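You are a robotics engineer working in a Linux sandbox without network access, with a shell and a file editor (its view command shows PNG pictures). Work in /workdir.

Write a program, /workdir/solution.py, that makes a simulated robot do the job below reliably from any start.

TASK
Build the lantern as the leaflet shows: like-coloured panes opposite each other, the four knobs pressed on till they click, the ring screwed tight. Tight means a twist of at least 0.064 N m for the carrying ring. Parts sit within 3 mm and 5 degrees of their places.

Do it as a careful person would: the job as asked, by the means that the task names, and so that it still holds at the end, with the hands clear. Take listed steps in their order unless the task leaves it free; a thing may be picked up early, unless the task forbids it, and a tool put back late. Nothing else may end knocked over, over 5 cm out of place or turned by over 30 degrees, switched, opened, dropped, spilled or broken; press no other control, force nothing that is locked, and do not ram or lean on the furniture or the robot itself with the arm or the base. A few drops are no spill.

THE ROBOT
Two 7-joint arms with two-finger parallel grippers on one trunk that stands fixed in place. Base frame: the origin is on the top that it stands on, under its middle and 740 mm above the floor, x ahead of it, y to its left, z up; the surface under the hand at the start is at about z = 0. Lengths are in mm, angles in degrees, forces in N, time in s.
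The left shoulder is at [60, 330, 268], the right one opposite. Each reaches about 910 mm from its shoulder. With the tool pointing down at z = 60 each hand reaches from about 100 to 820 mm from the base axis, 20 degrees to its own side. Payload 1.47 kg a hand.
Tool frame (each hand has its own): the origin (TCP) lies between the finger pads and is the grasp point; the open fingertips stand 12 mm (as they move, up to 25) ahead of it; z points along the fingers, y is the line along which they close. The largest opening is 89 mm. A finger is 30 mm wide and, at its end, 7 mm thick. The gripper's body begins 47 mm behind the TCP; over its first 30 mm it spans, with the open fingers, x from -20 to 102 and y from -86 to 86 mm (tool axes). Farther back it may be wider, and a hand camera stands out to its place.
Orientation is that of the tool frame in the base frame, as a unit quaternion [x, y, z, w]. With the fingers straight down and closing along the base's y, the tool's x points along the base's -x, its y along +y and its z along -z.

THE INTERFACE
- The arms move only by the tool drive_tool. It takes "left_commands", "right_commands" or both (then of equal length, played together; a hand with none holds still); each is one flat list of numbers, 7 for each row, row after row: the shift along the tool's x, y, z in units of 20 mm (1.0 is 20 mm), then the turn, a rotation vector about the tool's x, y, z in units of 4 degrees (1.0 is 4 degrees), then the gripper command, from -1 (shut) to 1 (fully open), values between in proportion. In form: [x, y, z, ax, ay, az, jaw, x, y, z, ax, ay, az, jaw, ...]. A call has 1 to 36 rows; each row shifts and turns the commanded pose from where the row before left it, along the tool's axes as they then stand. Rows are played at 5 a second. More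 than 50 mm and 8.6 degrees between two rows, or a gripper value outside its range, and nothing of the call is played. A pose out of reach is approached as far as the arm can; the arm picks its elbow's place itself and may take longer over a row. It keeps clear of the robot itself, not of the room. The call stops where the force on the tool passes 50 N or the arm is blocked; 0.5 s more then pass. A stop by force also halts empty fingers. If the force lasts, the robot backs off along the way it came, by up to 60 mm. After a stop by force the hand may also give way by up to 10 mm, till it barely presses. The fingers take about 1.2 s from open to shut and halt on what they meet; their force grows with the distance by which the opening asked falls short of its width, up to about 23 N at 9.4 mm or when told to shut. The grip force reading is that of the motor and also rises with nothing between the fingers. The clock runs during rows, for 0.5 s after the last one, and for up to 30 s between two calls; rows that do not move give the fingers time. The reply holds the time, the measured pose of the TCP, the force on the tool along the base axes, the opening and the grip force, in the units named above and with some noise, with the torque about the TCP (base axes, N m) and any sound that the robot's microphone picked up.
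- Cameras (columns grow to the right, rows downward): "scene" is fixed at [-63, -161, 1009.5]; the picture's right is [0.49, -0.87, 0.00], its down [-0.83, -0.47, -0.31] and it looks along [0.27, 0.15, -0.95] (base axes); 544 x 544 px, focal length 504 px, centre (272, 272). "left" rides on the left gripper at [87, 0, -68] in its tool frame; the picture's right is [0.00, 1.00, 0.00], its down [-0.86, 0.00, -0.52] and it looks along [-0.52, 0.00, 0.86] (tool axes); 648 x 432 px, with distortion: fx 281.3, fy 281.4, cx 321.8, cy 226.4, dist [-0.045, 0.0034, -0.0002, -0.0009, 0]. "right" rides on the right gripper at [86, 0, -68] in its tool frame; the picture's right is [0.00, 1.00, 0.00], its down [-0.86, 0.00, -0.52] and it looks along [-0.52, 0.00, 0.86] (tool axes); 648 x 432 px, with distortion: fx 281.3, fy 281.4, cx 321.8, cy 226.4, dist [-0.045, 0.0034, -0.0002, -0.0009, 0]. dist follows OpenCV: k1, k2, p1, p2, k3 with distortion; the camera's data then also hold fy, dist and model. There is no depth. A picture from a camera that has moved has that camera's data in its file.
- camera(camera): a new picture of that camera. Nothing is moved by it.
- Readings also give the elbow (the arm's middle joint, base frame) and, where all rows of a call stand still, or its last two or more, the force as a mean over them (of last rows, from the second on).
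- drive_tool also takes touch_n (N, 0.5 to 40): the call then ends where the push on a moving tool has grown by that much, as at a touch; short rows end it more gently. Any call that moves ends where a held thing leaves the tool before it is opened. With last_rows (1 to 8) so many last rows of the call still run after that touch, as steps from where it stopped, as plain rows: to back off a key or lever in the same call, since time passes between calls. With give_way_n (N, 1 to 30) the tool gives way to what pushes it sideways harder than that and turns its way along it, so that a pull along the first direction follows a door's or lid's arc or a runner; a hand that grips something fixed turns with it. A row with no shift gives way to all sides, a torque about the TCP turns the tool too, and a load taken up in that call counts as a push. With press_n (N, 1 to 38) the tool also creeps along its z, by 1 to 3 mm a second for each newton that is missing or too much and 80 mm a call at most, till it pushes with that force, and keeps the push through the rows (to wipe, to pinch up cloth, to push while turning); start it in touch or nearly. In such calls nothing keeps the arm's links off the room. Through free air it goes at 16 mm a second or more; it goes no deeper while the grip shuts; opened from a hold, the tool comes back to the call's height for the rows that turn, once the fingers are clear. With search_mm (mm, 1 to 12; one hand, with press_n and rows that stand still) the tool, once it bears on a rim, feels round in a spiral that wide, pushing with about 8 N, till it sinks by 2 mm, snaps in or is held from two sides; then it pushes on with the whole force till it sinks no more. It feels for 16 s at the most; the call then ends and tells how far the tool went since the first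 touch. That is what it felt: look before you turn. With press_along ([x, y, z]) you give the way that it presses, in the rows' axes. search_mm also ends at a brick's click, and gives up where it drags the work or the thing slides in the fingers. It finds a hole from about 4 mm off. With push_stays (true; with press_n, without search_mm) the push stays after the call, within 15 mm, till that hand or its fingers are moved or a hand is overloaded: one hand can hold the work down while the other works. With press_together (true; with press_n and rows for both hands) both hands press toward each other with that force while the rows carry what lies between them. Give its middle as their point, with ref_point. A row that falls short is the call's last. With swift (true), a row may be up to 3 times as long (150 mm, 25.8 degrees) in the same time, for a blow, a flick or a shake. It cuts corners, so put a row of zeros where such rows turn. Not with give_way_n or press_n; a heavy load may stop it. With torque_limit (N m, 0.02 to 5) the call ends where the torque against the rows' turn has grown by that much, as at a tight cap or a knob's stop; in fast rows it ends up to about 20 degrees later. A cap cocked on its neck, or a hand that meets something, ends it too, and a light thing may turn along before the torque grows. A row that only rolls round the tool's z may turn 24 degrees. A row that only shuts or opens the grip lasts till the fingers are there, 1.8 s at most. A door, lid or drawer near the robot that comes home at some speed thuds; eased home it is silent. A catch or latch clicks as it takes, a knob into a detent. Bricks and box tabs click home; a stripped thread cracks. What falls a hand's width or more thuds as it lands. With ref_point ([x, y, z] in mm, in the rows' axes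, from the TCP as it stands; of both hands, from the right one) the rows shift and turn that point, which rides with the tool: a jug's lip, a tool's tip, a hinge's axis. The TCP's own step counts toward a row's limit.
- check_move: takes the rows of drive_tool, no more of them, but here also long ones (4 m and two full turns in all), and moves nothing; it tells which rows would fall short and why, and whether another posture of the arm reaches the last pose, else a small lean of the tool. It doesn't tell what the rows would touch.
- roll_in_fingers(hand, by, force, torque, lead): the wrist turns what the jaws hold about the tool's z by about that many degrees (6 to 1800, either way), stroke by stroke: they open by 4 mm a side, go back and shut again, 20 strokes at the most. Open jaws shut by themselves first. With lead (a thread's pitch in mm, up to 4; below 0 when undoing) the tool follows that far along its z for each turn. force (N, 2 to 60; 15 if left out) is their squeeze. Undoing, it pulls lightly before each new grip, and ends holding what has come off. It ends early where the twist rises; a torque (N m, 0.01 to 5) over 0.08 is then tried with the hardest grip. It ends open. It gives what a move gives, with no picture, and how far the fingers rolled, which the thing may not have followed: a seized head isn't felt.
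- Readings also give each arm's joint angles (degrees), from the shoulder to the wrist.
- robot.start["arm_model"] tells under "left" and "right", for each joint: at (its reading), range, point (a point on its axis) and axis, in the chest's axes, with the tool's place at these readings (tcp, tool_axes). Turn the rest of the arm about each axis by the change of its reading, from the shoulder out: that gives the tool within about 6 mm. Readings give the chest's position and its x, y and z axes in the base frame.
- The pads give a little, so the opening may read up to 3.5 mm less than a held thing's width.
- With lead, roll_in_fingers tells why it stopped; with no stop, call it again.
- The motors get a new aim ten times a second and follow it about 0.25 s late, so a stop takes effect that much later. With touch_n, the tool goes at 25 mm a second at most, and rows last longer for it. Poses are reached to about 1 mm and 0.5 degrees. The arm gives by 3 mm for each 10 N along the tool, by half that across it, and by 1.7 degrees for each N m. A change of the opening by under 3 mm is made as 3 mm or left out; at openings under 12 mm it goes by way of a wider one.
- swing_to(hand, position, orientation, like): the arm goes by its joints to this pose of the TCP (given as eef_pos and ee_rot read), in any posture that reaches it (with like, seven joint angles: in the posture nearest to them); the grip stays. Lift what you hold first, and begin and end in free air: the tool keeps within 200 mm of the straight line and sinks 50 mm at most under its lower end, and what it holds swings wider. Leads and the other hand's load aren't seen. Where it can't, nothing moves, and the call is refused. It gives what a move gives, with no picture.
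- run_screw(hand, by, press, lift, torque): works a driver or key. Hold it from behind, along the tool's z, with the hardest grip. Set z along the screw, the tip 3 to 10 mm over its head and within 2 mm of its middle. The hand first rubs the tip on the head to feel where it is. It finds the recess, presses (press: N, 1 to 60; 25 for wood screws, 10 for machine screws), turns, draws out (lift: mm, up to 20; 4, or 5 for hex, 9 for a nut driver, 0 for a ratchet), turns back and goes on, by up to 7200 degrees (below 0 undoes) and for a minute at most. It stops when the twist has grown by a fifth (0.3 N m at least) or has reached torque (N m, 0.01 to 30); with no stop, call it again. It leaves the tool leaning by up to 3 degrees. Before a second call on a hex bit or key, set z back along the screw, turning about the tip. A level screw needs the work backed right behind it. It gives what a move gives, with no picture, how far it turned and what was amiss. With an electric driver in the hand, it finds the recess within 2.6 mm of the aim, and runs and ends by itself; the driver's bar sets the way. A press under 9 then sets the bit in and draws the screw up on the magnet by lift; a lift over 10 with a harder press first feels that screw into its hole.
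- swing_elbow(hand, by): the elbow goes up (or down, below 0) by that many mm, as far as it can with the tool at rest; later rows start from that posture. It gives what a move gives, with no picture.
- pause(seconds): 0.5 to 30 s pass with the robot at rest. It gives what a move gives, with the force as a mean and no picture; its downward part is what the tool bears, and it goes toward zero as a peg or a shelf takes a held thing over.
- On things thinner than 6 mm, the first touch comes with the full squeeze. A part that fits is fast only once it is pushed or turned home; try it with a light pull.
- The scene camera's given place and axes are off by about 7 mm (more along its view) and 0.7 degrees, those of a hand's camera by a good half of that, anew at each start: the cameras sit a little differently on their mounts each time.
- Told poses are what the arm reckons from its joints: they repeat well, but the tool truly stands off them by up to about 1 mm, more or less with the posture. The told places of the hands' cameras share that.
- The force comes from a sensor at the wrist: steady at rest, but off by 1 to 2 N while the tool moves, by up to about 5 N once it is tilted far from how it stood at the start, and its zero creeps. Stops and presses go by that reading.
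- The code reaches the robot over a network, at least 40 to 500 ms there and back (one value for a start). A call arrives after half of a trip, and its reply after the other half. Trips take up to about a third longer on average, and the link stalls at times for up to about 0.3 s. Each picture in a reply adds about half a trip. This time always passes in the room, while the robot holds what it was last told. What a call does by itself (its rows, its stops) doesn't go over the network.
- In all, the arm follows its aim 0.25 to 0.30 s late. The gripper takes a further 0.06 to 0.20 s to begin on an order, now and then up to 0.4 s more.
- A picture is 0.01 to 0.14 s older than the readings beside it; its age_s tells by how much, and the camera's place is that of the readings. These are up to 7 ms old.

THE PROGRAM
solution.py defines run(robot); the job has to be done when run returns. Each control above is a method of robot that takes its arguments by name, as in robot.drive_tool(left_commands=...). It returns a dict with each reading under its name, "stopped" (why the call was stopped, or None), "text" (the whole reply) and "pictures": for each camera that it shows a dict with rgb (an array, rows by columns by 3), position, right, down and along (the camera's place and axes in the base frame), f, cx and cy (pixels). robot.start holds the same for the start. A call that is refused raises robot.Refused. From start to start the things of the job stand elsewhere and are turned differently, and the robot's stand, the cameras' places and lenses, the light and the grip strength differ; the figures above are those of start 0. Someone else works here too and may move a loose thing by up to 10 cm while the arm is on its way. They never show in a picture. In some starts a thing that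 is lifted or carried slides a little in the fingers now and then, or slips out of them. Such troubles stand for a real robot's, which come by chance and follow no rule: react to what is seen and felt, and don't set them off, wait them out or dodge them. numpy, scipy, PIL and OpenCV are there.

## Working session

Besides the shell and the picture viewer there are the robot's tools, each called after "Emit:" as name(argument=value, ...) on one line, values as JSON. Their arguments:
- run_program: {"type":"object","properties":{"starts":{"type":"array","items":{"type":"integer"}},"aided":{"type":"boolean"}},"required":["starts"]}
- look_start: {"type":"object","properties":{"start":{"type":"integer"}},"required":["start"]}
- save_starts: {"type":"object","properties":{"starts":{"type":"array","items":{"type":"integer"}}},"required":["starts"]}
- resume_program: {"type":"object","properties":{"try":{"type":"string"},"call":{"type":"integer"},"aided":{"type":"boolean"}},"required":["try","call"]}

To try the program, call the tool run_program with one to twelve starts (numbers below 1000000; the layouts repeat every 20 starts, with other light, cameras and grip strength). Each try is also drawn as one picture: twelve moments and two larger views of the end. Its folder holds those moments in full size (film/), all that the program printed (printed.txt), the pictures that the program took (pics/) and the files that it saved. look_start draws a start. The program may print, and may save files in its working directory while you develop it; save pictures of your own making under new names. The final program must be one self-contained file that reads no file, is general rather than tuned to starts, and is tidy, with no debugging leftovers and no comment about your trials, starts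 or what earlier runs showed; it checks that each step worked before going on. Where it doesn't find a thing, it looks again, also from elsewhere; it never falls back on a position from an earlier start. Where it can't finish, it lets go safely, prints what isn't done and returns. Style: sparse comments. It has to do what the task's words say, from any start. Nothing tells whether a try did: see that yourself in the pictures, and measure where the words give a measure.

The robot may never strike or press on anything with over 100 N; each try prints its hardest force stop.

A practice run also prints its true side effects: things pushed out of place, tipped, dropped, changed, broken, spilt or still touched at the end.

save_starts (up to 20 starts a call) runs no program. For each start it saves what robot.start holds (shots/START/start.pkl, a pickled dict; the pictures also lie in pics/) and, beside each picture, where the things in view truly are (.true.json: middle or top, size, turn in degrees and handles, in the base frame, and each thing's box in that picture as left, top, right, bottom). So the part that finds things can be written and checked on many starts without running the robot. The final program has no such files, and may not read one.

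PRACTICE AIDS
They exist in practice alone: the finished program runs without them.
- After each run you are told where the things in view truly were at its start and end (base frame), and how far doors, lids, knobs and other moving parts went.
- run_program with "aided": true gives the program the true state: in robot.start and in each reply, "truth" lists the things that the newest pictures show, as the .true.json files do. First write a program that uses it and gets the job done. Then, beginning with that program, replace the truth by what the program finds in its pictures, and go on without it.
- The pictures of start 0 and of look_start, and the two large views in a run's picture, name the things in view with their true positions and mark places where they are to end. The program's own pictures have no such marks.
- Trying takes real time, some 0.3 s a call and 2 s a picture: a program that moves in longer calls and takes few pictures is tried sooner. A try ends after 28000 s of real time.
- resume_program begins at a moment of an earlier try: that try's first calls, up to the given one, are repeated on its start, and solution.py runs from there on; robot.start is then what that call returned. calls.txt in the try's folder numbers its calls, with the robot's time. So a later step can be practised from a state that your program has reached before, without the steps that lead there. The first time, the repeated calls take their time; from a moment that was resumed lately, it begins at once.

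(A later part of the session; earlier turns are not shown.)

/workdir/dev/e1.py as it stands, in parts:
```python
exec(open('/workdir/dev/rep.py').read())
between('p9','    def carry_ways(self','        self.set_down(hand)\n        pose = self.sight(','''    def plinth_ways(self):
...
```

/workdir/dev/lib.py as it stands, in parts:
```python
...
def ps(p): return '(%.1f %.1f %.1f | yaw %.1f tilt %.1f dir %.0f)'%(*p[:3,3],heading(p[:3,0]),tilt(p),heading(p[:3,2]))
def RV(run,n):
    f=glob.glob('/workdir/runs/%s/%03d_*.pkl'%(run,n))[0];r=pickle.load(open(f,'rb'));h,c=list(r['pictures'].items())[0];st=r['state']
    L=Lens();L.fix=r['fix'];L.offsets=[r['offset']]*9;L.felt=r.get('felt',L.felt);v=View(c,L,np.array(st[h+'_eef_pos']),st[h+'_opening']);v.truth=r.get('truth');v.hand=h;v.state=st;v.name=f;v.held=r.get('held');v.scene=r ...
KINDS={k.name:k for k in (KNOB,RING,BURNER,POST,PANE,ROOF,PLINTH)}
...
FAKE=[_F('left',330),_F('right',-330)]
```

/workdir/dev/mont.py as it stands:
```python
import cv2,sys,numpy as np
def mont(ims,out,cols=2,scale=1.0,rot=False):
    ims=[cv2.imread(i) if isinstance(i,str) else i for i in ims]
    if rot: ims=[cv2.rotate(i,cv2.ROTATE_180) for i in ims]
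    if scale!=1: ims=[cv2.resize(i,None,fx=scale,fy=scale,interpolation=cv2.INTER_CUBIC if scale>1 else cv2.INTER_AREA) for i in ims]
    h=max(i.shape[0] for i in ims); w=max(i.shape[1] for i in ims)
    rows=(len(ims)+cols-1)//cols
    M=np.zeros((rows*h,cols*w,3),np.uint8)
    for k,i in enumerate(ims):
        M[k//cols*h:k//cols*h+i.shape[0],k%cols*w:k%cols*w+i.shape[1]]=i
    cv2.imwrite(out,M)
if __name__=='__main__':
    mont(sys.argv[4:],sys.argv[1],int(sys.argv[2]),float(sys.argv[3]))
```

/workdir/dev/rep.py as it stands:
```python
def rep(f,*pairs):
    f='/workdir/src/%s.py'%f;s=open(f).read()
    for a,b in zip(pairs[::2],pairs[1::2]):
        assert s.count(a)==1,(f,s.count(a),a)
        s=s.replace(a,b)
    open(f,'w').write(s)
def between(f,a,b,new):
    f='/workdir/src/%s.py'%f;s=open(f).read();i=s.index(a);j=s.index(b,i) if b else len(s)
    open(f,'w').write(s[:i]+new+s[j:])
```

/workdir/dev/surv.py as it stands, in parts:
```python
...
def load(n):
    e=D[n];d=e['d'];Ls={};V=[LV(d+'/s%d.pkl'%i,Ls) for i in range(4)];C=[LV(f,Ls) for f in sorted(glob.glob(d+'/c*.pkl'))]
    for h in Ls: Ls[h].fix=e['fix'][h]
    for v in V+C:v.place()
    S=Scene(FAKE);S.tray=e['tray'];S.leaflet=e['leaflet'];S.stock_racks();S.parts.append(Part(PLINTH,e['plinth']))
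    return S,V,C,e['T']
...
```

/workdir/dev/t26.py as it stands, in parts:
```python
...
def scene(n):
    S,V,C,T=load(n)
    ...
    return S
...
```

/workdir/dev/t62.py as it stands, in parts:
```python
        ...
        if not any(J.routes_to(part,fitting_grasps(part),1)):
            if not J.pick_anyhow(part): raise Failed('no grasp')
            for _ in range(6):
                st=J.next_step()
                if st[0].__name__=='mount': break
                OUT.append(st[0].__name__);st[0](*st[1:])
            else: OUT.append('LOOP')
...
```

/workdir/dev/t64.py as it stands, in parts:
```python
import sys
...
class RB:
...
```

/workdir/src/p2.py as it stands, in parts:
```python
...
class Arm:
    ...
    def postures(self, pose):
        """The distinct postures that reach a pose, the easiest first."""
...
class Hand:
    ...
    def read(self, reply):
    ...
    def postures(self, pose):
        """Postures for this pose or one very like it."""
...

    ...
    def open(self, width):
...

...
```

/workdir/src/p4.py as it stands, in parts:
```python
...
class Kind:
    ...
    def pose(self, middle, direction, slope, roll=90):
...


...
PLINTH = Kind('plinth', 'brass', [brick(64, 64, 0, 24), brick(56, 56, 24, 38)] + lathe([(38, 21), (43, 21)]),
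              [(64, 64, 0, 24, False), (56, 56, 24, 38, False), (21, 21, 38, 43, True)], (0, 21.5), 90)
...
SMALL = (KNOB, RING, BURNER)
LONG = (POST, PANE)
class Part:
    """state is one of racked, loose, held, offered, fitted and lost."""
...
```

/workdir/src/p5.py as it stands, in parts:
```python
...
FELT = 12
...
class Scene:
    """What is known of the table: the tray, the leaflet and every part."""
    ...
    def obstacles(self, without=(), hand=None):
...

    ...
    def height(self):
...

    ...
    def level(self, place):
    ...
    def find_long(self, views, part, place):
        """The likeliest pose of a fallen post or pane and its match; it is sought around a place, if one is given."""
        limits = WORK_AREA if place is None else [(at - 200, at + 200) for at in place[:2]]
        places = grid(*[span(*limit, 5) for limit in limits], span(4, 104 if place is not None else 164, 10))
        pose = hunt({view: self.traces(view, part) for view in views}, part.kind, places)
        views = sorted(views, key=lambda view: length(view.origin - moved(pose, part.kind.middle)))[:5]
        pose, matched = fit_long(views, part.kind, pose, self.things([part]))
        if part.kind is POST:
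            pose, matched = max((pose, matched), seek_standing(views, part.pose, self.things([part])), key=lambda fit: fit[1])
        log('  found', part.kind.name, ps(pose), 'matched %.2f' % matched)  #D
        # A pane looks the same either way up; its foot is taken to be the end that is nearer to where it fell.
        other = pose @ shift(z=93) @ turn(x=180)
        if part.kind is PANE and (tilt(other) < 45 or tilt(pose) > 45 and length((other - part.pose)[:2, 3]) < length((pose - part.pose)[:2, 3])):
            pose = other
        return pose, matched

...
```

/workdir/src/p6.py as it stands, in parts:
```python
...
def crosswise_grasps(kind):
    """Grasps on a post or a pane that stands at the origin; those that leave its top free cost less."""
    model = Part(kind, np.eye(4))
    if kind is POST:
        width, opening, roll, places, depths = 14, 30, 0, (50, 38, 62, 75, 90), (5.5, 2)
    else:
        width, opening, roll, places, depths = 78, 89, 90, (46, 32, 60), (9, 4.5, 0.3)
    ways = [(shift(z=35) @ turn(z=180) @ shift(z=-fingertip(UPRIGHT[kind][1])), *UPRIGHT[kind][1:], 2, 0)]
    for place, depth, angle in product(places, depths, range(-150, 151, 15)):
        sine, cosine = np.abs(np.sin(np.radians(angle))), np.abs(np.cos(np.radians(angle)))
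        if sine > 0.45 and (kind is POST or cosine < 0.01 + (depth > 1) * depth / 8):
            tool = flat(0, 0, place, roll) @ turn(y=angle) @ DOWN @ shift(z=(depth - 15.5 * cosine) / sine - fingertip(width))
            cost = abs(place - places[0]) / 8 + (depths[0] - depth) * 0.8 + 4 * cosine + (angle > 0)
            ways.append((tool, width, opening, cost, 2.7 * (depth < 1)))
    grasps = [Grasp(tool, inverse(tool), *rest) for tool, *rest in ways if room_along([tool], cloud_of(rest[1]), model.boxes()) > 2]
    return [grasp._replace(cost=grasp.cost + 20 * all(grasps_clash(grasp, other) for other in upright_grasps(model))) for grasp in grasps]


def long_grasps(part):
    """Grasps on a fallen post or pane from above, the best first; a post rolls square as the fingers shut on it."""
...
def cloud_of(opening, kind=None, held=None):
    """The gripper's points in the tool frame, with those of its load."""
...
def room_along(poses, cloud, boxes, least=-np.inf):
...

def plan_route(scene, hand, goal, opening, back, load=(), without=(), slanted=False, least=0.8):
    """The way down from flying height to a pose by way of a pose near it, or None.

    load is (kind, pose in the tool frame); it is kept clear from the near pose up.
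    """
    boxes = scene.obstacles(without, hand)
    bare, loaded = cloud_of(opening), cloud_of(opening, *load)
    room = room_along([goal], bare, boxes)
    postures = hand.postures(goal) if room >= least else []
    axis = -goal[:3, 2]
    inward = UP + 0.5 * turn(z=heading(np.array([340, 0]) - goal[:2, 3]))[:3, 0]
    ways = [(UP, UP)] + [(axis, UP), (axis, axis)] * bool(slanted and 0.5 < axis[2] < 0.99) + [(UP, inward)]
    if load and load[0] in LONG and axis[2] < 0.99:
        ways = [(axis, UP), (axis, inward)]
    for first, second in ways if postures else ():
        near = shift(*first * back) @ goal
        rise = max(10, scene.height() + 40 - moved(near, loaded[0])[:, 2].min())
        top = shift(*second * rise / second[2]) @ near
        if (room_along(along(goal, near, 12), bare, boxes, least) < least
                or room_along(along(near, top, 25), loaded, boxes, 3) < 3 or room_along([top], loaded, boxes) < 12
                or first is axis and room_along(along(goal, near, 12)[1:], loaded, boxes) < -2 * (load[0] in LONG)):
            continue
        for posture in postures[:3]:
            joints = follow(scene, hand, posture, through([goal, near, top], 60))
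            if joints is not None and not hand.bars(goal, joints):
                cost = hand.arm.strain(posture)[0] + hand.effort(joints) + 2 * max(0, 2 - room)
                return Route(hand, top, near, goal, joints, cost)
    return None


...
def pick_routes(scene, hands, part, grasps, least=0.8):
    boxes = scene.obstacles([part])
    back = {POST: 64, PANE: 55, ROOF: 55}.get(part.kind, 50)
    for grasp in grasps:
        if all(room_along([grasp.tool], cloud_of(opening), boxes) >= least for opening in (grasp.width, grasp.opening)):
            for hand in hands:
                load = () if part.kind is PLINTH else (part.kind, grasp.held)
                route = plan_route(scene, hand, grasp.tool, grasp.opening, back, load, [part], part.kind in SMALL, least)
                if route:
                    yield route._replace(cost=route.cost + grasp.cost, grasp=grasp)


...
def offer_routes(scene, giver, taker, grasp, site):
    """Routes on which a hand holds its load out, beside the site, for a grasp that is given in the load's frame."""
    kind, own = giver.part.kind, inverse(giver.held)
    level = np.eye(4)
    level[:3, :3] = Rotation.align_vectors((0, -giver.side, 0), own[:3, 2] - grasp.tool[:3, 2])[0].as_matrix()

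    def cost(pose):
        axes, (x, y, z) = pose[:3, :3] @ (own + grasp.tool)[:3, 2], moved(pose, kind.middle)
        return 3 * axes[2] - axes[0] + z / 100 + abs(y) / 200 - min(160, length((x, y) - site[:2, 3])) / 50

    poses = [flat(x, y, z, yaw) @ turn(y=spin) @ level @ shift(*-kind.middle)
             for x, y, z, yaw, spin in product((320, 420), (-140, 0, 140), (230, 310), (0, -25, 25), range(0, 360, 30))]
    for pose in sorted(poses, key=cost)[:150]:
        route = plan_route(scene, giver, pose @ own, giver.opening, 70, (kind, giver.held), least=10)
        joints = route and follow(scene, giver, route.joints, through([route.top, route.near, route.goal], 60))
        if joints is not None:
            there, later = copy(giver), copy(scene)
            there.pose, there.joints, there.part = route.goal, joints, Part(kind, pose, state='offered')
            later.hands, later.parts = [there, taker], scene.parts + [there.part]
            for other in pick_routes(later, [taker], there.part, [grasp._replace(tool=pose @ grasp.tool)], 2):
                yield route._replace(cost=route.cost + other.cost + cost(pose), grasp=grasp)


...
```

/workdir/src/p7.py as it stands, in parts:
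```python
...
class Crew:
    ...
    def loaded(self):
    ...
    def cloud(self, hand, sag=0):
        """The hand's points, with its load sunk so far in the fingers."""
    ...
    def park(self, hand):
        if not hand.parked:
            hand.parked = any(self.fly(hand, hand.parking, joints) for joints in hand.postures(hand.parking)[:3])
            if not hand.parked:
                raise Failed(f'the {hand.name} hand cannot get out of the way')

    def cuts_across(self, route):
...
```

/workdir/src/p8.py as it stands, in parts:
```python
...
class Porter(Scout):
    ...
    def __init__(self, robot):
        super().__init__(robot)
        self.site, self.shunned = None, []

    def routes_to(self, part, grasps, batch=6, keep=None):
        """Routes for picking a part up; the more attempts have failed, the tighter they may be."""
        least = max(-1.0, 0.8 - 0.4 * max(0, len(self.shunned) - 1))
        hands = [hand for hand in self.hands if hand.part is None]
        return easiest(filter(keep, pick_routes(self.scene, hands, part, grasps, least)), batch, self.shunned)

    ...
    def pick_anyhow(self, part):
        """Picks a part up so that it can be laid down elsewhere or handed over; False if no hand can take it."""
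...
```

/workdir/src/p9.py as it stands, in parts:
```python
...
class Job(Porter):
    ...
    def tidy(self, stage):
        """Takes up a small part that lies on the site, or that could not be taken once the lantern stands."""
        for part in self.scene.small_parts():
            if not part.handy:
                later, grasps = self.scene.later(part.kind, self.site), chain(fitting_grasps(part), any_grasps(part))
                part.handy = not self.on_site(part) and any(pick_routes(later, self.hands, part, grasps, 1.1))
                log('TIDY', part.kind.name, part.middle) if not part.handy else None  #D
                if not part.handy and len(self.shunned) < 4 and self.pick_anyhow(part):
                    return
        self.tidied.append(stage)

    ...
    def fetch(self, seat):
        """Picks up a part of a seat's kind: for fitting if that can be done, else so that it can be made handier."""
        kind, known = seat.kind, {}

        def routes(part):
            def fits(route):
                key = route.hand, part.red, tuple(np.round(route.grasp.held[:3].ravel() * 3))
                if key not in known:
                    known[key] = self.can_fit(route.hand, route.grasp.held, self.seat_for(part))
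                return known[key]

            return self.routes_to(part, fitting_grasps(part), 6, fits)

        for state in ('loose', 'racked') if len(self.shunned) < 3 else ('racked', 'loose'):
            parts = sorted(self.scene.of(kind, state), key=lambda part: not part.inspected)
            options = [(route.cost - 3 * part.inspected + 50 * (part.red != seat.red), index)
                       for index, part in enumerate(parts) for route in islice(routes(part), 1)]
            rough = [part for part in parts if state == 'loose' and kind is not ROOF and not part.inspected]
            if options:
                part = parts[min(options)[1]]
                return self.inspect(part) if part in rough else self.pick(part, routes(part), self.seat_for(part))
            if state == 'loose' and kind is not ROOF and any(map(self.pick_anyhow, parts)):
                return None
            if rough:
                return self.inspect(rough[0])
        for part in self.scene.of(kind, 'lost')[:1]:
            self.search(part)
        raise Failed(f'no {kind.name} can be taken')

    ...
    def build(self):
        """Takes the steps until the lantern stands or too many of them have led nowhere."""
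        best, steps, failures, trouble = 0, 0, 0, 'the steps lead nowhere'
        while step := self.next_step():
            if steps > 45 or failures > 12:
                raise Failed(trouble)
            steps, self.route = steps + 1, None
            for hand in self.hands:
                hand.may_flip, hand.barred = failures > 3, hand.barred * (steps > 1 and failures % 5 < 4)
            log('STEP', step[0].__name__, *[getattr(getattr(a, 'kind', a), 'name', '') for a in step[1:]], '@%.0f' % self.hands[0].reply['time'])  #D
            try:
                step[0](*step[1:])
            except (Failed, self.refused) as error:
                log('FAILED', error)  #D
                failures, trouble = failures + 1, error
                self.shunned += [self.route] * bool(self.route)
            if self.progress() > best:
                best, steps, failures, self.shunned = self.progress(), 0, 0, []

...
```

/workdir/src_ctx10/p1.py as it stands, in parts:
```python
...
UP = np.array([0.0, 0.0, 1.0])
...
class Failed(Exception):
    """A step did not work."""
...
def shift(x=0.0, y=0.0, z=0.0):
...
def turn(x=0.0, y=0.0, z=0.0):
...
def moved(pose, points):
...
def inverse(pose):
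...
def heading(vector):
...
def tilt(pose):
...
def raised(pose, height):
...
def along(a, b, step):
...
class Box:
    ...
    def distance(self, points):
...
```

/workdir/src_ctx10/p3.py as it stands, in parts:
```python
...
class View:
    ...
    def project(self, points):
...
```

```bash
cd /workdir && cat > /tmp/ed5.py <<'EOF'
exec(open('/workdir/dev/rep.py').read())
rep('p6','load=(), without=(), slanted=False, least=0.8):','load=(), without=(), kind=None, least=0.8):',
'''    load is (kind, pose in the tool frame); it is kept clear from the near pose up.
''','''    load is (kind, pose in the tool frame); it is kept clear from the near pose up. kind is what the fingers come
    around: a small part may be, and a long one must be, approached along the tool's axis.
''',
'bool(slanted and 0.5','bool(kind in SMALL and 0.5',
'    if load and load[0] in LONG and axis[2] < 0.99:','    if kind in LONG and axis[2] < 0.99:',
'''                or first is axis and room_along(along(goal, near, 12)[1:], loaded, boxes) < -2 * (load[0] in LONG)):''',
'''                or first is axis and room_along(along(goal, near, 12)[1:], loaded, boxes) < -2 * (kind in LONG)):''',
'load = () if part.kind is PLINTH else','load = () if part.kind is PLINTH or part.state == \'offered\' else',
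'[part], part.kind in SMALL, least)','[part], part.kind, least)',
'70, (kind, giver.held), least=10)','70, (kind, giver.held), kind=kind, least=10)')
EOF
python3 /tmp/ed5.py; time python3 dev/t64.py | cut -c1-300
```

```text
post 181 [(0, 50, 90), (1, 50, 90), (1, 51, 75), (1, 49, 105), (2, 38, 90), (2, 46, 120), (2, 30, 180), (2, 49, 105), (2, 38, 90), (3, 39, 75), (3, 37, 105), (3, 50, 90), (3, 41, 135), (3, 46, 120), (3, 32, 150), (3, 34, 120), (4, 42, 60), (4, 39, 75), (4, 37, 105), (4, 50, 90), (4, 41, 135), (4, 52
clash False [10, 10, 9, 9, 19, 19, 40, 40, 40, 40, 40]
4 0.9560990333557129 [(array([319.,  22., 235.]), array([ 0.2, -0.7, -0.7])), (array([419.,  22., 235.]), array([ 0.2, -0.7, -0.7])), (array([328.,  21., 235.]), array([-0.1, -0.7, -0.7])), (array([309.,  20., 235.]), array([ 0.5, -0.6, -0.7]))]
clash False [15, 15, 9, 9, 15, 15, 37, 37, 40, 40, 40]
4 0.9000442028045654 [(array([319.,  22., 235.]), array([ 0.2, -0.7, -0.7])), (array([419.,  22., 235.]), array([ 0.2, -0.7, -0.7])), (array([328.,  21., 235.]), array([-0.1, -0.7, -0.7])), (array([309.,  20., 235.]), array([ 0.5, -0.6, -0.7]))]
clash False [10, 10, 9, 9, 19, 19, 40, 40, 39, 40, 40]
4 0.8416426181793213 [(array([319.,  22., 235.]), array([ 0.2, -0.7, -0.7])), (array([419.,  22., 235.]), array([ 0.2, -0.7, -0.7])), (array([328.,  21., 235.]), array([-0.1, -0.7, -0.7])), (array([309.,  20., 235.]), array([ 0.5, -0.6, -0.7]))]
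clash False [15, 15, 9, 9, 15, 15, 37, 37, 40, 40, 40]
4 0.9450881481170654 [(array([319.,  22., 235.]), array([ 0.2, -0.7, -0.7])), (array([419.,  22., 235.]), array([ 0.2, -0.7, -0.7])), (array([328.,  21., 235.]), array([-0.1, -0.7, -0.7])), (array([309.,  20., 235.]), array([ 0.5, -0.6, -0.7]))]
pane 91 [(0, 46, 90), (1, 44, 75), (1, 48, 105), (2, 32, 90), (2, 60, 90), (2, 49, 120), (2, 31, 180), (2, 48, 105), (3, 30, 75), (3, 58, 75), (3, 34, 105), (3, 62, 105), (3, 47, 135), (3, 49, 120), (3, 42, 150), (4, 46, 90), (4, 35, 120), (4, 63, 120), (4, 34, 105), (4, 62, 105), (4, 47, 135), (4, 
clash False [28, 28, 28, 28, 29, 29, 22, 20, 25, 40, 40]
4 1.1454195976257324 [(array([318.,   5., 234.]), array([ 0.4, -0.7, -0.6])), (array([418.,   5., 234.]), array([ 0.4, -0.7, -0.6])), (array([320.,   6., 234.]), array([ 0. , -0.8, -0.6])), (array([316.,   4., 234.]), array([ 0.6, -0.5, -0.6]))]
clash False [28, 28, 28, 28, 29, 29, 22, 20, 25, 40, 40]
4 1.0001513957977295 [(array([318.,   5., 234.]), array([ 0.4, -0.7, -0.6])), (array([418.,   5., 234.]), array([ 0.4, -0.7, -0.6])), (array([316.,   4., 234.]), array([ 0.6, -0.5, -0.6])), (array([416.,   4., 234.]), array([ 0.6, -0.5, -0.6]))]
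real	0m8.711s
user	0m8.601s
sys	0m0.168s
```

```bash
cd /workdir && cat > dev/t65.py <<'EOF'
import sys;sys.path.insert(0,'/workdir/dev')
from lib import *
ims=[]
for kind,idxs in (('pane',(1,6,7,8,10)),('post',(0,2))):
  F=list(pickle.load(open('/workdir/dev/fallen_%s.pkl'%kind,'rb')).items())
  for i in idxs:
    (run,n),(tray,leaf,parts,idx)=F[i];S=Scene(FAKE);S.tray,S.leaflet=tray,leaf
    for k,p,s,l,r in parts: S.parts.append(Part(KINDS[k],p,state=s))
    part=S.parts[idx];G=long_grasps(part);B=S.obstacles([part])
    R=[(min(room_along([g.tool],cloud_of(o),B) for o in (g.width,g.opening)),g) for g in G]
    r,g=max(R,key=lambda x:x[0]);t=inverse(g.held)
    pts,room=cloud_of(g.opening);W=moved(g.tool,pts);d=np.array([b.distance(W)-room for b in B]);bi,pi=np.unravel_index(d.argmin(),d.shape)
    print(kind,i,run,n,ps(part.pose),len(G),'best room %.1f'%r,'z%.0f a%.0f'%(moved(t,(0,0,20))[2],180-tilt(t)),'pt',pts[pi],'box',B[bi].pose[:3,3],B[bi].half)
    v=RV(run,n+3);u=v.project(part.middle).astype(int)
    ims.append(cv2.copyMakeBorder(v.rgb[:,:,::-1],200,200,200,200,0)[u[1]+200-160:u[1]+200+160,u[0]+200-160:u[0]+200+160].copy())
ims.append(ims[0]*0);cv2.imwrite('pics/m.png',np.vstack([np.hstack(ims[:4]),np.hstack(ims[4:])]))
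EOF
python3 dev/t65.py
```

```text
pane 1 023_start14 34 (316.3 -124.8 34.6 | yaw 0.1 tilt 90.0 dir -90) 78 best room 2.2 z32 a90 pt [-15.5   44.5   11.95] box [ 321.74 -241.66   15.98] [45. 97. 16.]
pane 6 023_start18 44 (374.7 -175.6 34.0 | yaw -0.1 tilt 90.1 dir -90) 78 best room -2.5 z61 a105 pt [ 44.17 -20.   -53.  ] box [ 371.15 -267.42   62.77] [39.   1.5 46.5]
pane 7 023_start19 45 (373.9 -124.6 33.7 | yaw -179.8 tilt 89.8 dir -90) 78 best room -2.7 z31 a75 pt [ 56.33  20.   -53.  ] box [ 370.74 -117.3    62.78] [39.   1.5 46.5]
pane 8 023_start19 56 (367.7 -115.2 37.3 | yaw 3.1 tilt 90.1 dir -87) 78 best room -1.3 z33 a105 pt [-15.5  -44.5   11.95] box [ 374.15 -171.09   34.23] [39.   1.5 46.5]
pane 10 023_start20 47 (320.5 -73.6 34.2 | yaw -179.9 tilt 90.3 dir -90) 78 best room 1.4 z32 a90 pt [-15.5   44.5   11.95] box [ 320.11 -139.49   15.99] [45. 97. 16.]
post 0 023_start117 33 (375.0 168.2 16.6 | yaw -3.0 tilt 90.1 dir 80) 900 best room -1.0 z102 a45 pt [-15.5  -15.    24.66] box [286.11   2.8   -4.  ] [120. 360.  16.]
post 2 023_start14 29 (317.8 148.6 19.5 | yaw 10.4 tilt 89.7 dir 100) 900 best room -0.6 z32 a120 pt [-16.    24.33  14.66] box [351.24 243.87  16.04] [15.  98.5 16. ]
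```

View /workdir/pics/m.png

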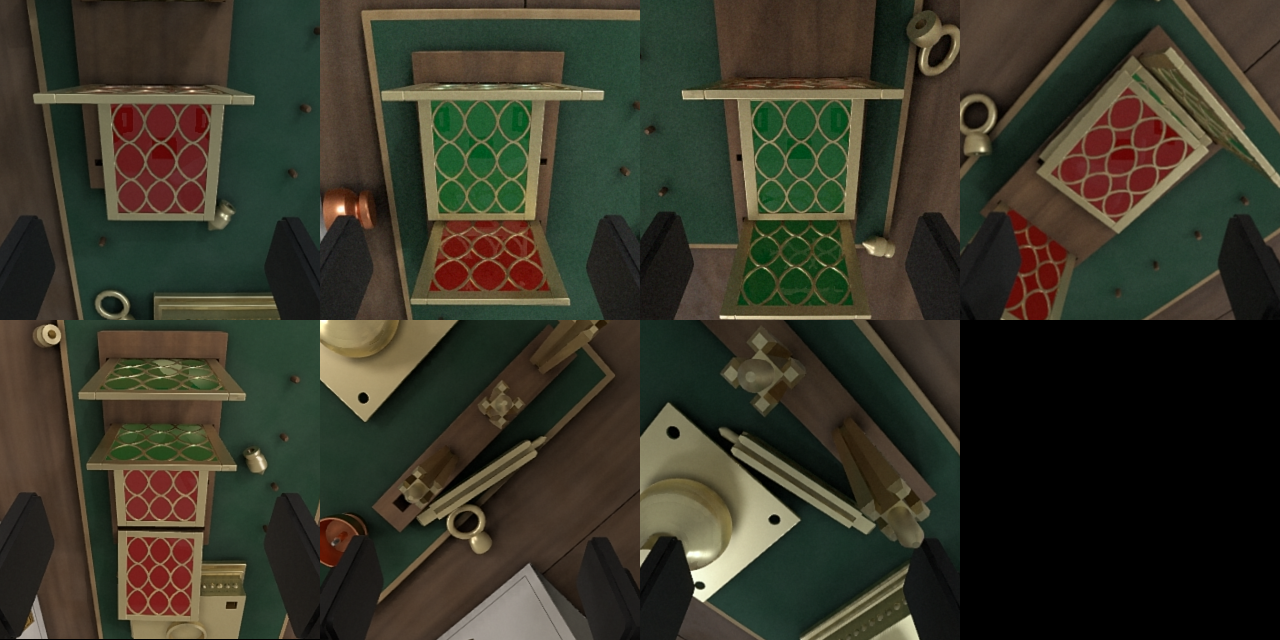

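```bash
cd /workdir && cat > /tmp/ed6.py <<'EOF'
exec(open('/workdir/dev/rep.py').read())
between('p6','''    axis = -goal[:3, 2]
''','''        for posture in postures[:3]:''','''    axis = -goal[:3, 2]
    inward = UP + 0.5 * turn(z=heading(np.array([340, 0]) - goal[:2, 3]))[:3, 0]
    ways = [(UP, UP)] + [(axis, UP), (axis, axis)] * bool(kind in SMALL and 0.5 < axis[2] < 0.99) + [(UP, inward)]
    if kind in LONG:
        ways = ways * bool(axis[2] > 0.99) + list(product([axis + aside * goal[:3, 0] for aside in (0, 0.3, -0.3)], (UP, inward)))
    for first, second in ways if postures else ():
        near = shift(*first * back) @ goal
        rise = max(10, scene.height() + 40 - moved(near, loaded[0])[:, 2].min())
        top = shift(*second * rise / second[2]) @ near
        if (room_along(along(goal, near, 12), bare, boxes, least) < least
                or room_along(along(near, top, 25), loaded, boxes, 3) < 3 or room_along([top], loaded, boxes) < 12
                or first is not UP and room_along(along(goal, near, 12)[1:], loaded, boxes) < -2 * (kind in LONG)):
            continue
''')
rep('p6','''        width, opening, roll, places, depths = 14, 30, 0, (50, 38, 62, 75, 90), (5.5, 2)''',
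'''        width, openings, roll, places, depths = 14, (30, 21), 0, (50, 38, 62, 26, 75, 90), (5.5, 2)''',
'''        width, opening, roll, places, depths = 78, 89, 90, (46, 32, 60), (9, 4.5, 0.3)''',
'''        width, openings, roll, places, depths = 78, (89, 84), 90, (46, 32, 60), (9, 4.5, 0.3)''',
'for place, depth, angle in product(places, depths, range(-150, 151, 15)):','for place, depth, opening, angle in product(places, depths, openings, range(-150, 151, 15)):',
'+ 4 * cosine + (angle > 0)','+ (openings[0] - opening) * 0.7 + 4 * cosine + (angle > 0)')
rep('p5','''        # A pane looks the same''','''        corners = moved(pose, part.kind.points)
        pose = raised(pose, max(0, min(FELT, self.level(corners.mean(0))) - corners[:, 2].min()) * (abs(pose[2, 2]) < 0.05))
        # A pane looks the same''')
rep('p8','self.site, self.shunned = None, []','self.site, self.shunned, self.failures = None, [], 0',
'max(0, len(self.shunned) - 1))','max(0, self.failures - 1))')
rep('p9','len(self.shunned) < 4','self.failures < 4','len(self.shunned) < 3','self.failures < 3',
"best, steps, failures, trouble = 0, 0, 0, 'the steps lead nowhere'","best, steps, trouble = 0, 0, 'the steps lead nowhere'",
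'steps > 45 or failures > 12','steps > 45 or self.failures > 12',
'= failures > 3, hand.barred * (steps > 1 and failures % 5 < 4)','= self.failures > 3, hand.barred * (steps > 1 and self.failures % 5 < 4)',
'failures, trouble = failures + 1, error','self.failures, trouble = self.failures + 1, error',
'best, steps, failures, self.shunned = ','best, steps, self.failures, self.shunned = ')
rep('p5','min(FELT, self.level(corners.mean(0)))','self.level(corners.mean(0))')
EOF
python3 /tmp/ed6.py
python3 - <<'EOF'
s=open('/workdir/dev/t62.py').read()
s=s.replace("            if not J.pick_anyhow(part): raise Failed('no grasp')","""            if not J.pick_anyhow(part):
                OUT.append('none; racks emptied');S.parts=[p for p in S.parts if p.kind is not part.kind or p is part]
                if not J.pick_anyhow(part):
                    OUT.append('tight');J.failures=8
                    if not J.pick_anyhow(part): raise Failed('no grasp')""")
open('/workdir/dev/t62.py','w').write(s)
EOF
(OMP_NUM_THREADS=1 timeout 500 python3 dev/t62.py pane > /tmp/pane.txt 2>&1 &  OMP_NUM_THREADS=1 timeout 500 python3 dev/t62.py post > /tmp/post.txt 2>&1; wait); cat /tmp/pane.txt /tmp/post.txt
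```

```text
0 023_start117 37 tilt 37 [ 329. -206.   32.] 12s [l z45 a45 w78 tilt8 c25 @[ 327. -181.   87.]] hand_over [r z31 a180 w3 tilt71 c5 @[428. -33. 242.]] separate hand_over [l z60 a0 w3 tilt90 c6 @[420.  34. 230.]] separate
1 023_start14 34 tilt 90 [ 316. -125.   35.] 5s [r z46 a90 w78 tilt0 c8 @[ 316. -171.   50.]] hand_over [l z60 a0 w3 tilt52 c3 @[399.  17. 251.]] separate
2 023_start14 45 tilt 114 [ 326. -327.   40.] 7s [r z46 a90 w78 tilt24 c4 @[ 326. -372.   28.]] hand_over [l z60 a0 w3 tilt52 c3 @[399.  17. 251.]] separate
3 023_start15 41 tilt 102 [ 319. -177.   40.] 6s [r z62 a105 w78 tilt3 c5 @[ 319. -119.   39.]] hand_over [l z60 a0 w3 tilt58 c3 @[422.  29. 248.]] separate
4 023_start15 52 tilt 115 [ 321. -324.   41.] 5s [r z62 a105 w78 tilt10 c6 @[ 320. -380.   27.]] hand_over [l z60 a0 w3 tilt58 c3 @[399.  20. 248.]] separate
5 023_start18 33 tilt 40 [ 366. -119.   32.] 6s [r z44 a75 w78 tilt35 c7 @[ 368. -142.   76.]] hand_over [l z60 a0 w3 tilt38 c2 @[411.  19. 257.]] separate
6 023_start18 44 tilt 90 [ 375. -176.   34.] 6s none; racks emptied [r z46 a90 w78 tilt0 c8 @[ 375. -222.   50.]] hand_over [l z60 a0 w3 tilt52 c3 @[399.  17. 251.]] separate
7 023_start19 45 tilt 90 [ 374. -125.   34.] 6s none; racks emptied [r z46 a90 w78 tilt0 c8 @[ 374. -171.   50.]] hand_over [l z60 a0 w3 tilt52 c3 @[399.  17. 251.]] separate
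8 023_start19 56 tilt 90 [ 368. -115.   37.] 5s none; racks emptied [r z46 a90 w78 tilt0 c8 @[ 370. -161.   53.]] hand_over [l z60 a0 w3 tilt52 c3 @[399.  17. 251.]] separate
9 023_start20 36 tilt 74 [320. -66.  33.] 12s [r z44 a75 w78 tilt1 c23 @[321. -22.  56.]] hand_over [l z31 a180 w3 tilt58 c5 @[398.  21. 249.]] separate hand_over [r z60 a0 w3 tilt90 c7 @[420. -34. 230.]] separate FAIL the left hand cannot get out of the way
10 023_start20 47 tilt 90 [320. -74.  34.] 6s [r z46 a90 w78 tilt0 c8 @[ 321. -120.   50.]] hand_over [l z60 a0 w3 tilt52 c3 @[399.  17. 251.]] separate
11 023_start21 45 tilt 36 [ 378. -121.   34.] 15s [r z36 a30 w78 tilt6 c27 @[ 378. -142.   85.]] hand_over [l z31 a180 w3 tilt77 c5 @[430.  33. 238.]] separate hand_over [r z60 a0 w3 tilt90 c8 @[420. -34. 230.]] separate
12 023_start21 56 tilt 106 [378. -17.  40.] 6s [r z62 a105 w78 tilt2 c5 @[373.  41.  34.]] hand_over [l z60 a0 w3 tilt58 c3 @[422.  29. 248.]] separate
13 023_start25 50 tilt 2 [ 322. -172.   18.] 0s direct
14 023_start25 61 tilt 37 [ 324. -216.   34.] 12s [l z45 a45 w78 tilt8 c25 @[ 323. -191.   89.]] hand_over [r z31 a180 w3 tilt71 c5 @[ 428. -173.  242.]] separate hand_over [l z60 a0 w3 tilt90 c8 @[ 406. -109.  230.]] separate
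15 022_start113 51 tilt 111 [ 372. -336.   34.] 4s [r z48 a105 w78 tilt6 c3 @[ 372. -380.   28.]] hand_over [l z60 a0 w3 tilt58 c3 @[399.  20. 248.]] separate
16 022_start100 53 tilt 90 [267.  83.  26.] 1s none; racks emptied tight FAIL no grasp
0 023_start117 33 tilt 90 [375. 168.  17.] 28s none; racks emptied [l z102 a45 w14 tilt45 c45 @[396. 283.  43.]] hand_over [r z50 a90 w14 tilt47 c4 @[419. -22. 235.]] separate hand_over [l z80 a0 w14 tilt47 c3 @[402.  21. 256.]] separate
1 023_start117 43 tilt 108 [353. 336.  39.] 8s [l z50 a90 w14 tilt18 c3 @[346. 389.  42.]] hand_over [r z80 a0 w14 tilt47 c3 @[402. -21. 256.]] separate
2 023_start14 29 tilt 90 [318. 149.  20.] 14s [r z44 a120 w14 tilt34 c22 @[305. 181.  46.]] hand_over [l z80 a0 w14 tilt60 c3 @[434.  30. 249.]] separate
3 023_start14 40 tilt 0 [349. 260.  32.] 0s direct
4 023_start15 36 tilt 24 [351. 217.  29.] 12s [l z44 a60 w14 tilt49 c18 @[374. 209.  85.]] hand_over [r z80 a0 w14 tilt30 c7 @[420. -19. 263.]] separate
5 023_start15 47 tilt 0 [351. 317.  16.] 0s direct
6 023_start18 39 tilt 89 [364. 553.  42.] 8s [l z50 a90 w14 tilt9 c3 @[340. 509.  62.]] hand_over [r z80 a0 w14 tilt47 c3 @[402. -21. 256.]] separate
7 023_start19 40 tilt 102 [401. 262.  42.] 8s [l z49 a105 w14 tilt3 c3 @[401. 214.  55.]] hand_over [r z80 a0 w14 tilt53 c3 @[417. -30. 253.]] separate
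8 023_start19 51 tilt 99 [433. 425.  25.] 9s [l z51 a75 w14 tilt28 c8 @[466. 376.  39.]] hand_over [r z80 a0 w14 tilt38 c5 @[426. -23. 260.]] separate
9 023_start20 31 tilt 97 [394. 437.  21.] 7s [l z50 a90 w14 tilt7 c2 @[386. 489.  34.]] hand_over [r z80 a0 w14 tilt47 c3 @[402. -21. 256.]] separate
10 023_start20 42 tilt 108 [356. 317.  40.] 7s [l z37 a105 w14 tilt3 c5 @[393. 314.  52.]] hand_over [r z80 a0 w14 tilt53 c3 @[430. -29. 253.]] separate
11 023_start21 40 tilt 108 [397. 470.  40.] 6s [l z49 a105 w14 tilt3 c4 @[446. 471.  48.]] hand_over [r z80 a0 w14 tilt53 c3 @[430. -29. 253.]] separate
12 023_start21 51 tilt 107 [406. 344.  39.] 6s [l z49 a105 w14 tilt2 c6 @[452. 328.  48.]] hand_over [r z80 a0 w14 tilt61 c3 @[420. -33. 248.]] separate
13 023_start25 45 tilt 0 [339. 157.  32.] 0s direct
14 023_start25 56 tilt 0 [350. 209.  31.] 0s direct
15 022_start117 49 tilt 90 [366. -74.  55.] 6s [l z26 a90 w14 tilt0 c9 @[340. -74.  78.]] hand_over [r z80 a0 w14 tilt47 c3 @[402. -21. 256.]] separate
```

```bash
cd /workdir && OMP_NUM_THREADS=1 python3 dev/t62.py pane 9 -v | cut -c1-220
```

```text
 route right cost 23.1 (321.2 -22.2 56.4 | yaw 89.1 tilt 179.3 dir 134) [ 49. -11.  -0. 133.   1.  58. -40.]
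 route right cost 2.2 (420.3 -8.9 236.0 | yaw -31.9 tilt 121.8 dir 94) [ 13. -12.  -1. 136.  66.  67.  28.]
 route left cost 5.2 (398.0 21.3 249.0 | yaw -155.0 tilt 121.8 dir -44) [  54.  -48.  -18.  162.  -38.    7. -101.]
 route left cost 9.2 (420.0 36.0 230.0 | yaw -180.0 tilt 90.0 dir -90) [ -4.   5.  -0. 144.  87.  92. 122.]
 route right cost 6.6 (420.0 -34.0 230.0 | yaw -0.0 tilt 90.0 dir 90) [ -1. -10.  -0. 143.  89.  91. -44.]
   no flight [ -28.08   39.35   25.68  127.89 -101.99  -76.93  -71.91] [ -17.04  -38.32  -18.58  119.55  -11.49   97.13 -153.27]
   no flight [ -28.08   39.35   25.68  127.89 -101.99  -76.93  -71.91] [-119.78  -53.67   35.54  117.28   29.51  108.13  153.14]
9 023_start20 36 tilt 74 [320. -66.  33.] 9s [r z44 a75 w78 tilt1 c23 @[321. -22.  56.]] hand_over [l z31 a180 w3 tilt58 c5 @[398.  21. 249.]] separate hand_over [r z60 a0 w3 tilt90 c7 @[420. -34. 230.]] separate FAIL th
```

```bash
cd /workdir && cat > /tmp/ed7.py <<'EOF'
exec(open('/workdir/dev/rep.py').read())
rep('p7','''            if not hand.parked:
                raise Failed(f'the {hand.name} hand cannot''','''            if not hand.parked:
                away = shift(0, 60 * hand.side, 70) @ hand.aim
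                if room_along(along(hand.aim, away, 15), self.cloud(hand), self.scene.obstacles(hand=hand)) > 5:
                    hand.way_out = [away]
                raise Failed(f'the {hand.name} hand cannot''')
EOF
python3 /tmp/ed7.py; cat dev/t49.py; python3 dev/t49.py | tail -70; cat dev/t56.py
```

```text
exec(open('/workdir/dev/lib.py').read())
for f in sorted(glob.glob('runs/01[5-9]_start*/*_over_post.pkl')+glob.glob('runs/02*_start*/*_over_post.pkl')):
    run=f.split('/')[1];v=RV(run,int(os.path.basename(f)[:3]))
    if not v.truth or not TT(v,'plinth'): continue
    p=v.tool@v.held
    t=min(TT(v,'post'),key=lambda t:length(moved(p,POST.middle)-t['centre']));pl=TT(v,'plinth')[0]
    so=min(moved(flat(*pl['centre'],pl['yaw']),[(43*i,43*j,0) for i,j in CORNERS]),key=lambda s:length(s[:2]-t['centre'][:2]))
    L=open('runs/'+run+'/log.txt').read().split('pic '+os.path.basename(f)[:-4])[1].split('STEP')[0].split('\n')
    pr=[i for i,l in enumerate(L) if l.startswith('  probe')]
    if not pr: continue
    pos=lambda l:np.array(re.search(r'\[(.*?)\]',l).group(1).split(),float)
    R=v.tool[:2,:2]
    es=[((np.array(t['centre'])-v.tool[:3,3]+pos(L[i-(1 if 'row' in L[i-1] and k<len(pr)-1 else 2)]))[:2]-so[:2])@R for k,i in enumerate(pr)]
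    inh=(moved(p,POST.middle)-t['centre'])[:2]@R
    dy=(t['yaw']-pl['yaw']+45)%90-45
    print(f[5:20],len(pr),'inhand',inh.round(1),'dyaw',dy,'tilt',t['tilt'],'first',es[0].round(1),'last',es[-1].round(1) if len(pr)>1 else '', 'min %.1f'%min(length(e) for e in es) if len(pr)>1 else '')
021_start83/044 1 inhand [-0.9 -0.3] dyaw 0.0 tilt 0 first [1.  0.7] last  
021_start85/042 1 inhand [-1.4  0.1] dyaw 0.0 tilt 0 first [ 0.3 -0.7] last  
021_start85/045 1 inhand [-0.7 -0.2] dyaw 0.0 tilt 0 first [-0.6  0.7] last  
021_start85/048 1 inhand [-0.8 -0.1] dyaw 0.0 tilt 0 first [ 0.8 -0.8] last  
021_start85/051 1 inhand [-1.2  0.2] dyaw 1.0 tilt 1 first [1.9 0. ] last  
021_start87/034 1 inhand [-1.2 -0.1] dyaw 0.0 tilt 0 first [ 0.9 -0.1] last  
021_start87/037 1 inhand [-1.  -0.2] dyaw 0.0 tilt 0 first [-0.1  0.6] last  
021_start87/040 3 inhand [-1.5  0.1] dyaw 0.0 tilt 1 first [ 1.6 -0.8] last [-1.1 -1.6] min 1.8
021_start87/043 1 inhand [-0.9 -0.1] dyaw 0.0 tilt 0 first [2.2 0.2] last  
021_start88/042 1 inhand [-0.3 -0.7] dyaw 0.0 tilt 0 first [0.6 0.3] last  
021_start88/045 1 inhand [ 0.5 -0.2] dyaw -1.0 tilt 0 first [-0.   0.3] last  
021_start88/048 1 inhand [-0.6  0.1] dyaw -1.0 tilt 0 first [ 2.  -0.2] last  
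021_start88/051 17 inhand [-1.6 -0.3] dyaw 0.0 tilt 0 first [3.4 0.9] last [ 5.4 -3.6] min 0.6
021_start88/052 17 inhand [-4.1 -1.5] dyaw 0.0 tilt 7 first [4.6 1.6] last [ 5.9 -4.7] min 0.2
021_start88/053 9 inhand [-4.  -0.3] dyaw 0.0 tilt 6 first [ 2.1 -0.1] last [-2.6 -0.7] min 0.7
021_start89/068 1 inhand [-1.7  0.7] dyaw 0.0 tilt 0 first [ 1.7 -0. ] last  
021_start89/071 5 inhand [-2.1  0.1] dyaw 0.0 tilt 0 first [2.9 0.9] last [2.1 1.7] min 1.1
021_start89/074 3 inhand [-0.8  0.5] dyaw 0.0 tilt 0 first [ 1.7 -1.4] last [-1.2 -0.5] min 1.3
021_start89/077 2 inhand [-1.1  0.2] dyaw 0.0 tilt 0 first [ 0.5 -2.1] last [ 2.  -1.7] min 2.1
021_start90/046 1 inhand [-1.  -0.3] dyaw 0.0 tilt 0 first [1.6 0.2] last  
021_start90/049 1 inhand [-1.5  0.2] dyaw 0.0 tilt 0 first [1.6 1. ] last  
021_start90/052 6 inhand [-1.2  0. ] dyaw 0.0 tilt 0 first [2.5 0.8] last [ 2.6 -0.6] min 0.5
021_start90/057 3 inhand [-1.8  0.1] dyaw 0.0 tilt 0 first [2.  0.8] last [-1.4 -0.5] min 1.5
021_start96/031 1 inhand [-1.6  0.4] dyaw 0.0 tilt 0 first [0.7 0.8] last  
021_start96/034 1 inhand [-1.9 -0. ] dyaw 0.0 tilt 0 first [ 1.4 -0. ] last  
021_start96/037 1 inhand [-1.1 -0.4] dyaw 0.0 tilt 0 first [-1.  -0.2] last  
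021_start96/040 3 inhand [-1.2 -0.8] dyaw 0.0 tilt 0 first [ 0.3 -1.4] last [-0.7  0.5] min 0.9
022_start100/03 1 inhand [-0.   0.5] dyaw 0.0 tilt 0 first [-0.4 -0.4] last  
022_start100/03 1 inhand [0.8 0.7] dyaw 0.0 tilt 0 first [-1.6  0. ] last  
022_start100/04 1 inhand [0.1 0.5] dyaw 0.0 tilt 0 first [-0.8  0.3] last  
022_start100/04 1 inhand [-0.6 -0.5] dyaw 0.0 tilt 0 first [-1.  -0.1] last  
022_start102/03 1 inhand [ 0.8 -0.5] dyaw -1.0 tilt 0 first [-0.8  1.1] last  
022_start102/04 1 inhand [ 1. -0.] dyaw -1.0 tilt 0 first [0.5 0.8] last  
022_start102/04 1 inhand [-0.6  0.5] dyaw -1.0 tilt 0 first [ 1.5 -0.4] last  
022_start102/04 1 inhand [-0.5 -0.2] dyaw 0.0 tilt 0 first [ 0.6 -0.5] last  
022_start104/03 1 inhand [-0.5 -0.5] dyaw 0.0 tilt 0 first [ 0.  -0.7] last  
022_start104/03 1 inhand [0.4 0.5] dyaw 1.0 tilt 0 first [-0.8 -0.2] last  
022_start104/04 1 inhand [-0.4 -0.2] dyaw 0.0 tilt 0 first [ 0.1 -0.2] last  
022_start104/04 1 inhand [ 1. -1.] dyaw 0.0 tilt 1 first [-1.9  1.3] last  
022_start106/03 1 inhand [-0.5 -0.8] dyaw 0.0 tilt 0 first [0.7 0.5] last  
022_start106/04 1 inhand [-0.8  0.1] dyaw 0.0 tilt 0 first [-0.8  1.2] last  
022_start106/04 1 inhand [ 0.2 -0.3] dyaw 0.0 tilt 1 first [-0.2  0.8] last  
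022_start106/04 1 inhand [-0.7  0.9] dyaw 1.0 tilt 0 first [-0.6  0.4] last  
022_start111/03 1 inhand [0.6 0.2] dyaw 0.0 tilt 0 first [-0.2 -0.8] last  
022_start111/03 1 inhand [ 0.5 -0.9] dyaw 1.0 tilt 0 first [ 0.1 -0.7] last  
022_start111/03 1 inhand [-0.   0.1] dyaw 0.0 tilt 0 first [-0.2 -0.5] last  
022_start111/04 1 inhand [-0.8  0.1] dyaw 0.0 tilt 0 first [-0.8  0.4] last  
022_start112/03 1 inhand [-0.9  0.3] dyaw -1.0 tilt 0 first [-0.4 -0.7] last  
022_start112/04 1 inhand [-0.3  0.5] dyaw 0.0 tilt 0 first [ 0.2 -0.5] last  
022_start112/04 1 inhand [-0.1  0. ] dyaw 0.0 tilt 1 first [ 0.3 -0.1] last  
022_start112/04 1 inhand [-0.6 -0.7] dyaw 0.0 tilt 1 first [0.4 0.7] last  
022_start113/03 1 inhand [ 0.5 -0.7] dyaw 0.0 tilt 0 first [-0.1  0.9] last  
022_start113/03 1 inhand [ 0.3 -0.3] dyaw 0.0 tilt 0 first [-0.6 -0.6] last  
022_start113/04 3 inhand [0.2 0.1] dyaw 0.0 tilt 0 first [-1.6  0.4] last [-1.7 -0.6] min 1.3
022_start113/04 1 inhand [ 0.6 -0.3] dyaw 0.0 tilt 1 first [-1.5 -0.5] last  
022_start117/03 1 inhand [-1.  -0.2] dyaw 0.0 tilt 0 first [2.3 0.2] last  
022_start117/04 1 inhand [-1.7  0.1] dyaw 0.0 tilt 0 first [ 2.7 -0.4] last  
022_start117/04 17 inhand [-1.5  0.2] dyaw 0.0 tilt 0 first [3.  0.2] last [ 5.  -3.8] min 0.8
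022_start117/04 1 inhand [-4.2 -0.1] dyaw 0.0 tilt 11 first [ 6.9 -0.1] last  
022_start117/06 1 inhand [-1.9  0.5] dyaw 1.0 tilt 0 first [ 2.7 -1. ] last  
022_start117/06 1 inhand [-1.7  0.4] dyaw 0.0 tilt 1 first [ 2.9 -0.9] last  
022_start117/06 1 inhand [-2.3 -0.1] dyaw 0.0 tilt 1 first [4.7 0.2] last  
022_start117/06 1 inhand [-1.4 -0.4] dyaw 0.0 tilt 1 first [ 3.  -0.5] last  
022_start117/06 1 inhand [-2.2  0.5] dyaw 0.0 tilt 1 first [ 2.7 -1.8] last  
022_start117/06 1 inhand [-1.8  0.9] dyaw 0.0 tilt 2 first [ 3.  -1.2] last  
022_start117/06 1 inhand [-1.  0.] dyaw 0.0 tilt 1 first [2.3 1.1] last  
022_start117/06 1 inhand [-1.8 -0.3] dyaw 0.0 tilt 0 first [2.7 1.2] last  
022_start117/06 1 inhand [-2.2 -0.2] dyaw 0.0 tilt 1 first [ 3.8 -0.4] last  
022_start117/07 1 inhand [-1.8  0.4] dyaw 0.0 tilt 1 first [ 2.8 -0.9] last  
022_start117/07 4 inhand [-1.9  0.1] dyaw 0.0 tilt 1 first [ 2.4 -0.7] last [-15.2 396.4] min 2.5
import sys;sys.path.insert(0,'/workdir/dev')
from lib import *
ims=[]
for f in sorted(glob.glob('runs/023_start*/*_touch.pkl')):
    v=RV(f.split('/')[1],int(os.path.basename(f)[:3]))
    u=v.project(moved(v.tool@v.held,[0,0,4])).astype(int)
    im=cv2.resize(v.rgb[u[1]-30:u[1]+24,u[0]-27:u[0]+27,::-1],None,fx=4,fy=4,interpolation=cv2.INTER_CUBIC)
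    cv2.putText(im,f[14:21],(2,12),0,.45,(0,255,255),1);ims.append(im)
while len(ims)%6: ims.append(ims[0]*0)
cv2.imwrite('pics/m.png',np.vstack([np.hstack(ims[i:i+6]) for i in range(0,len(ims),6)]))
```

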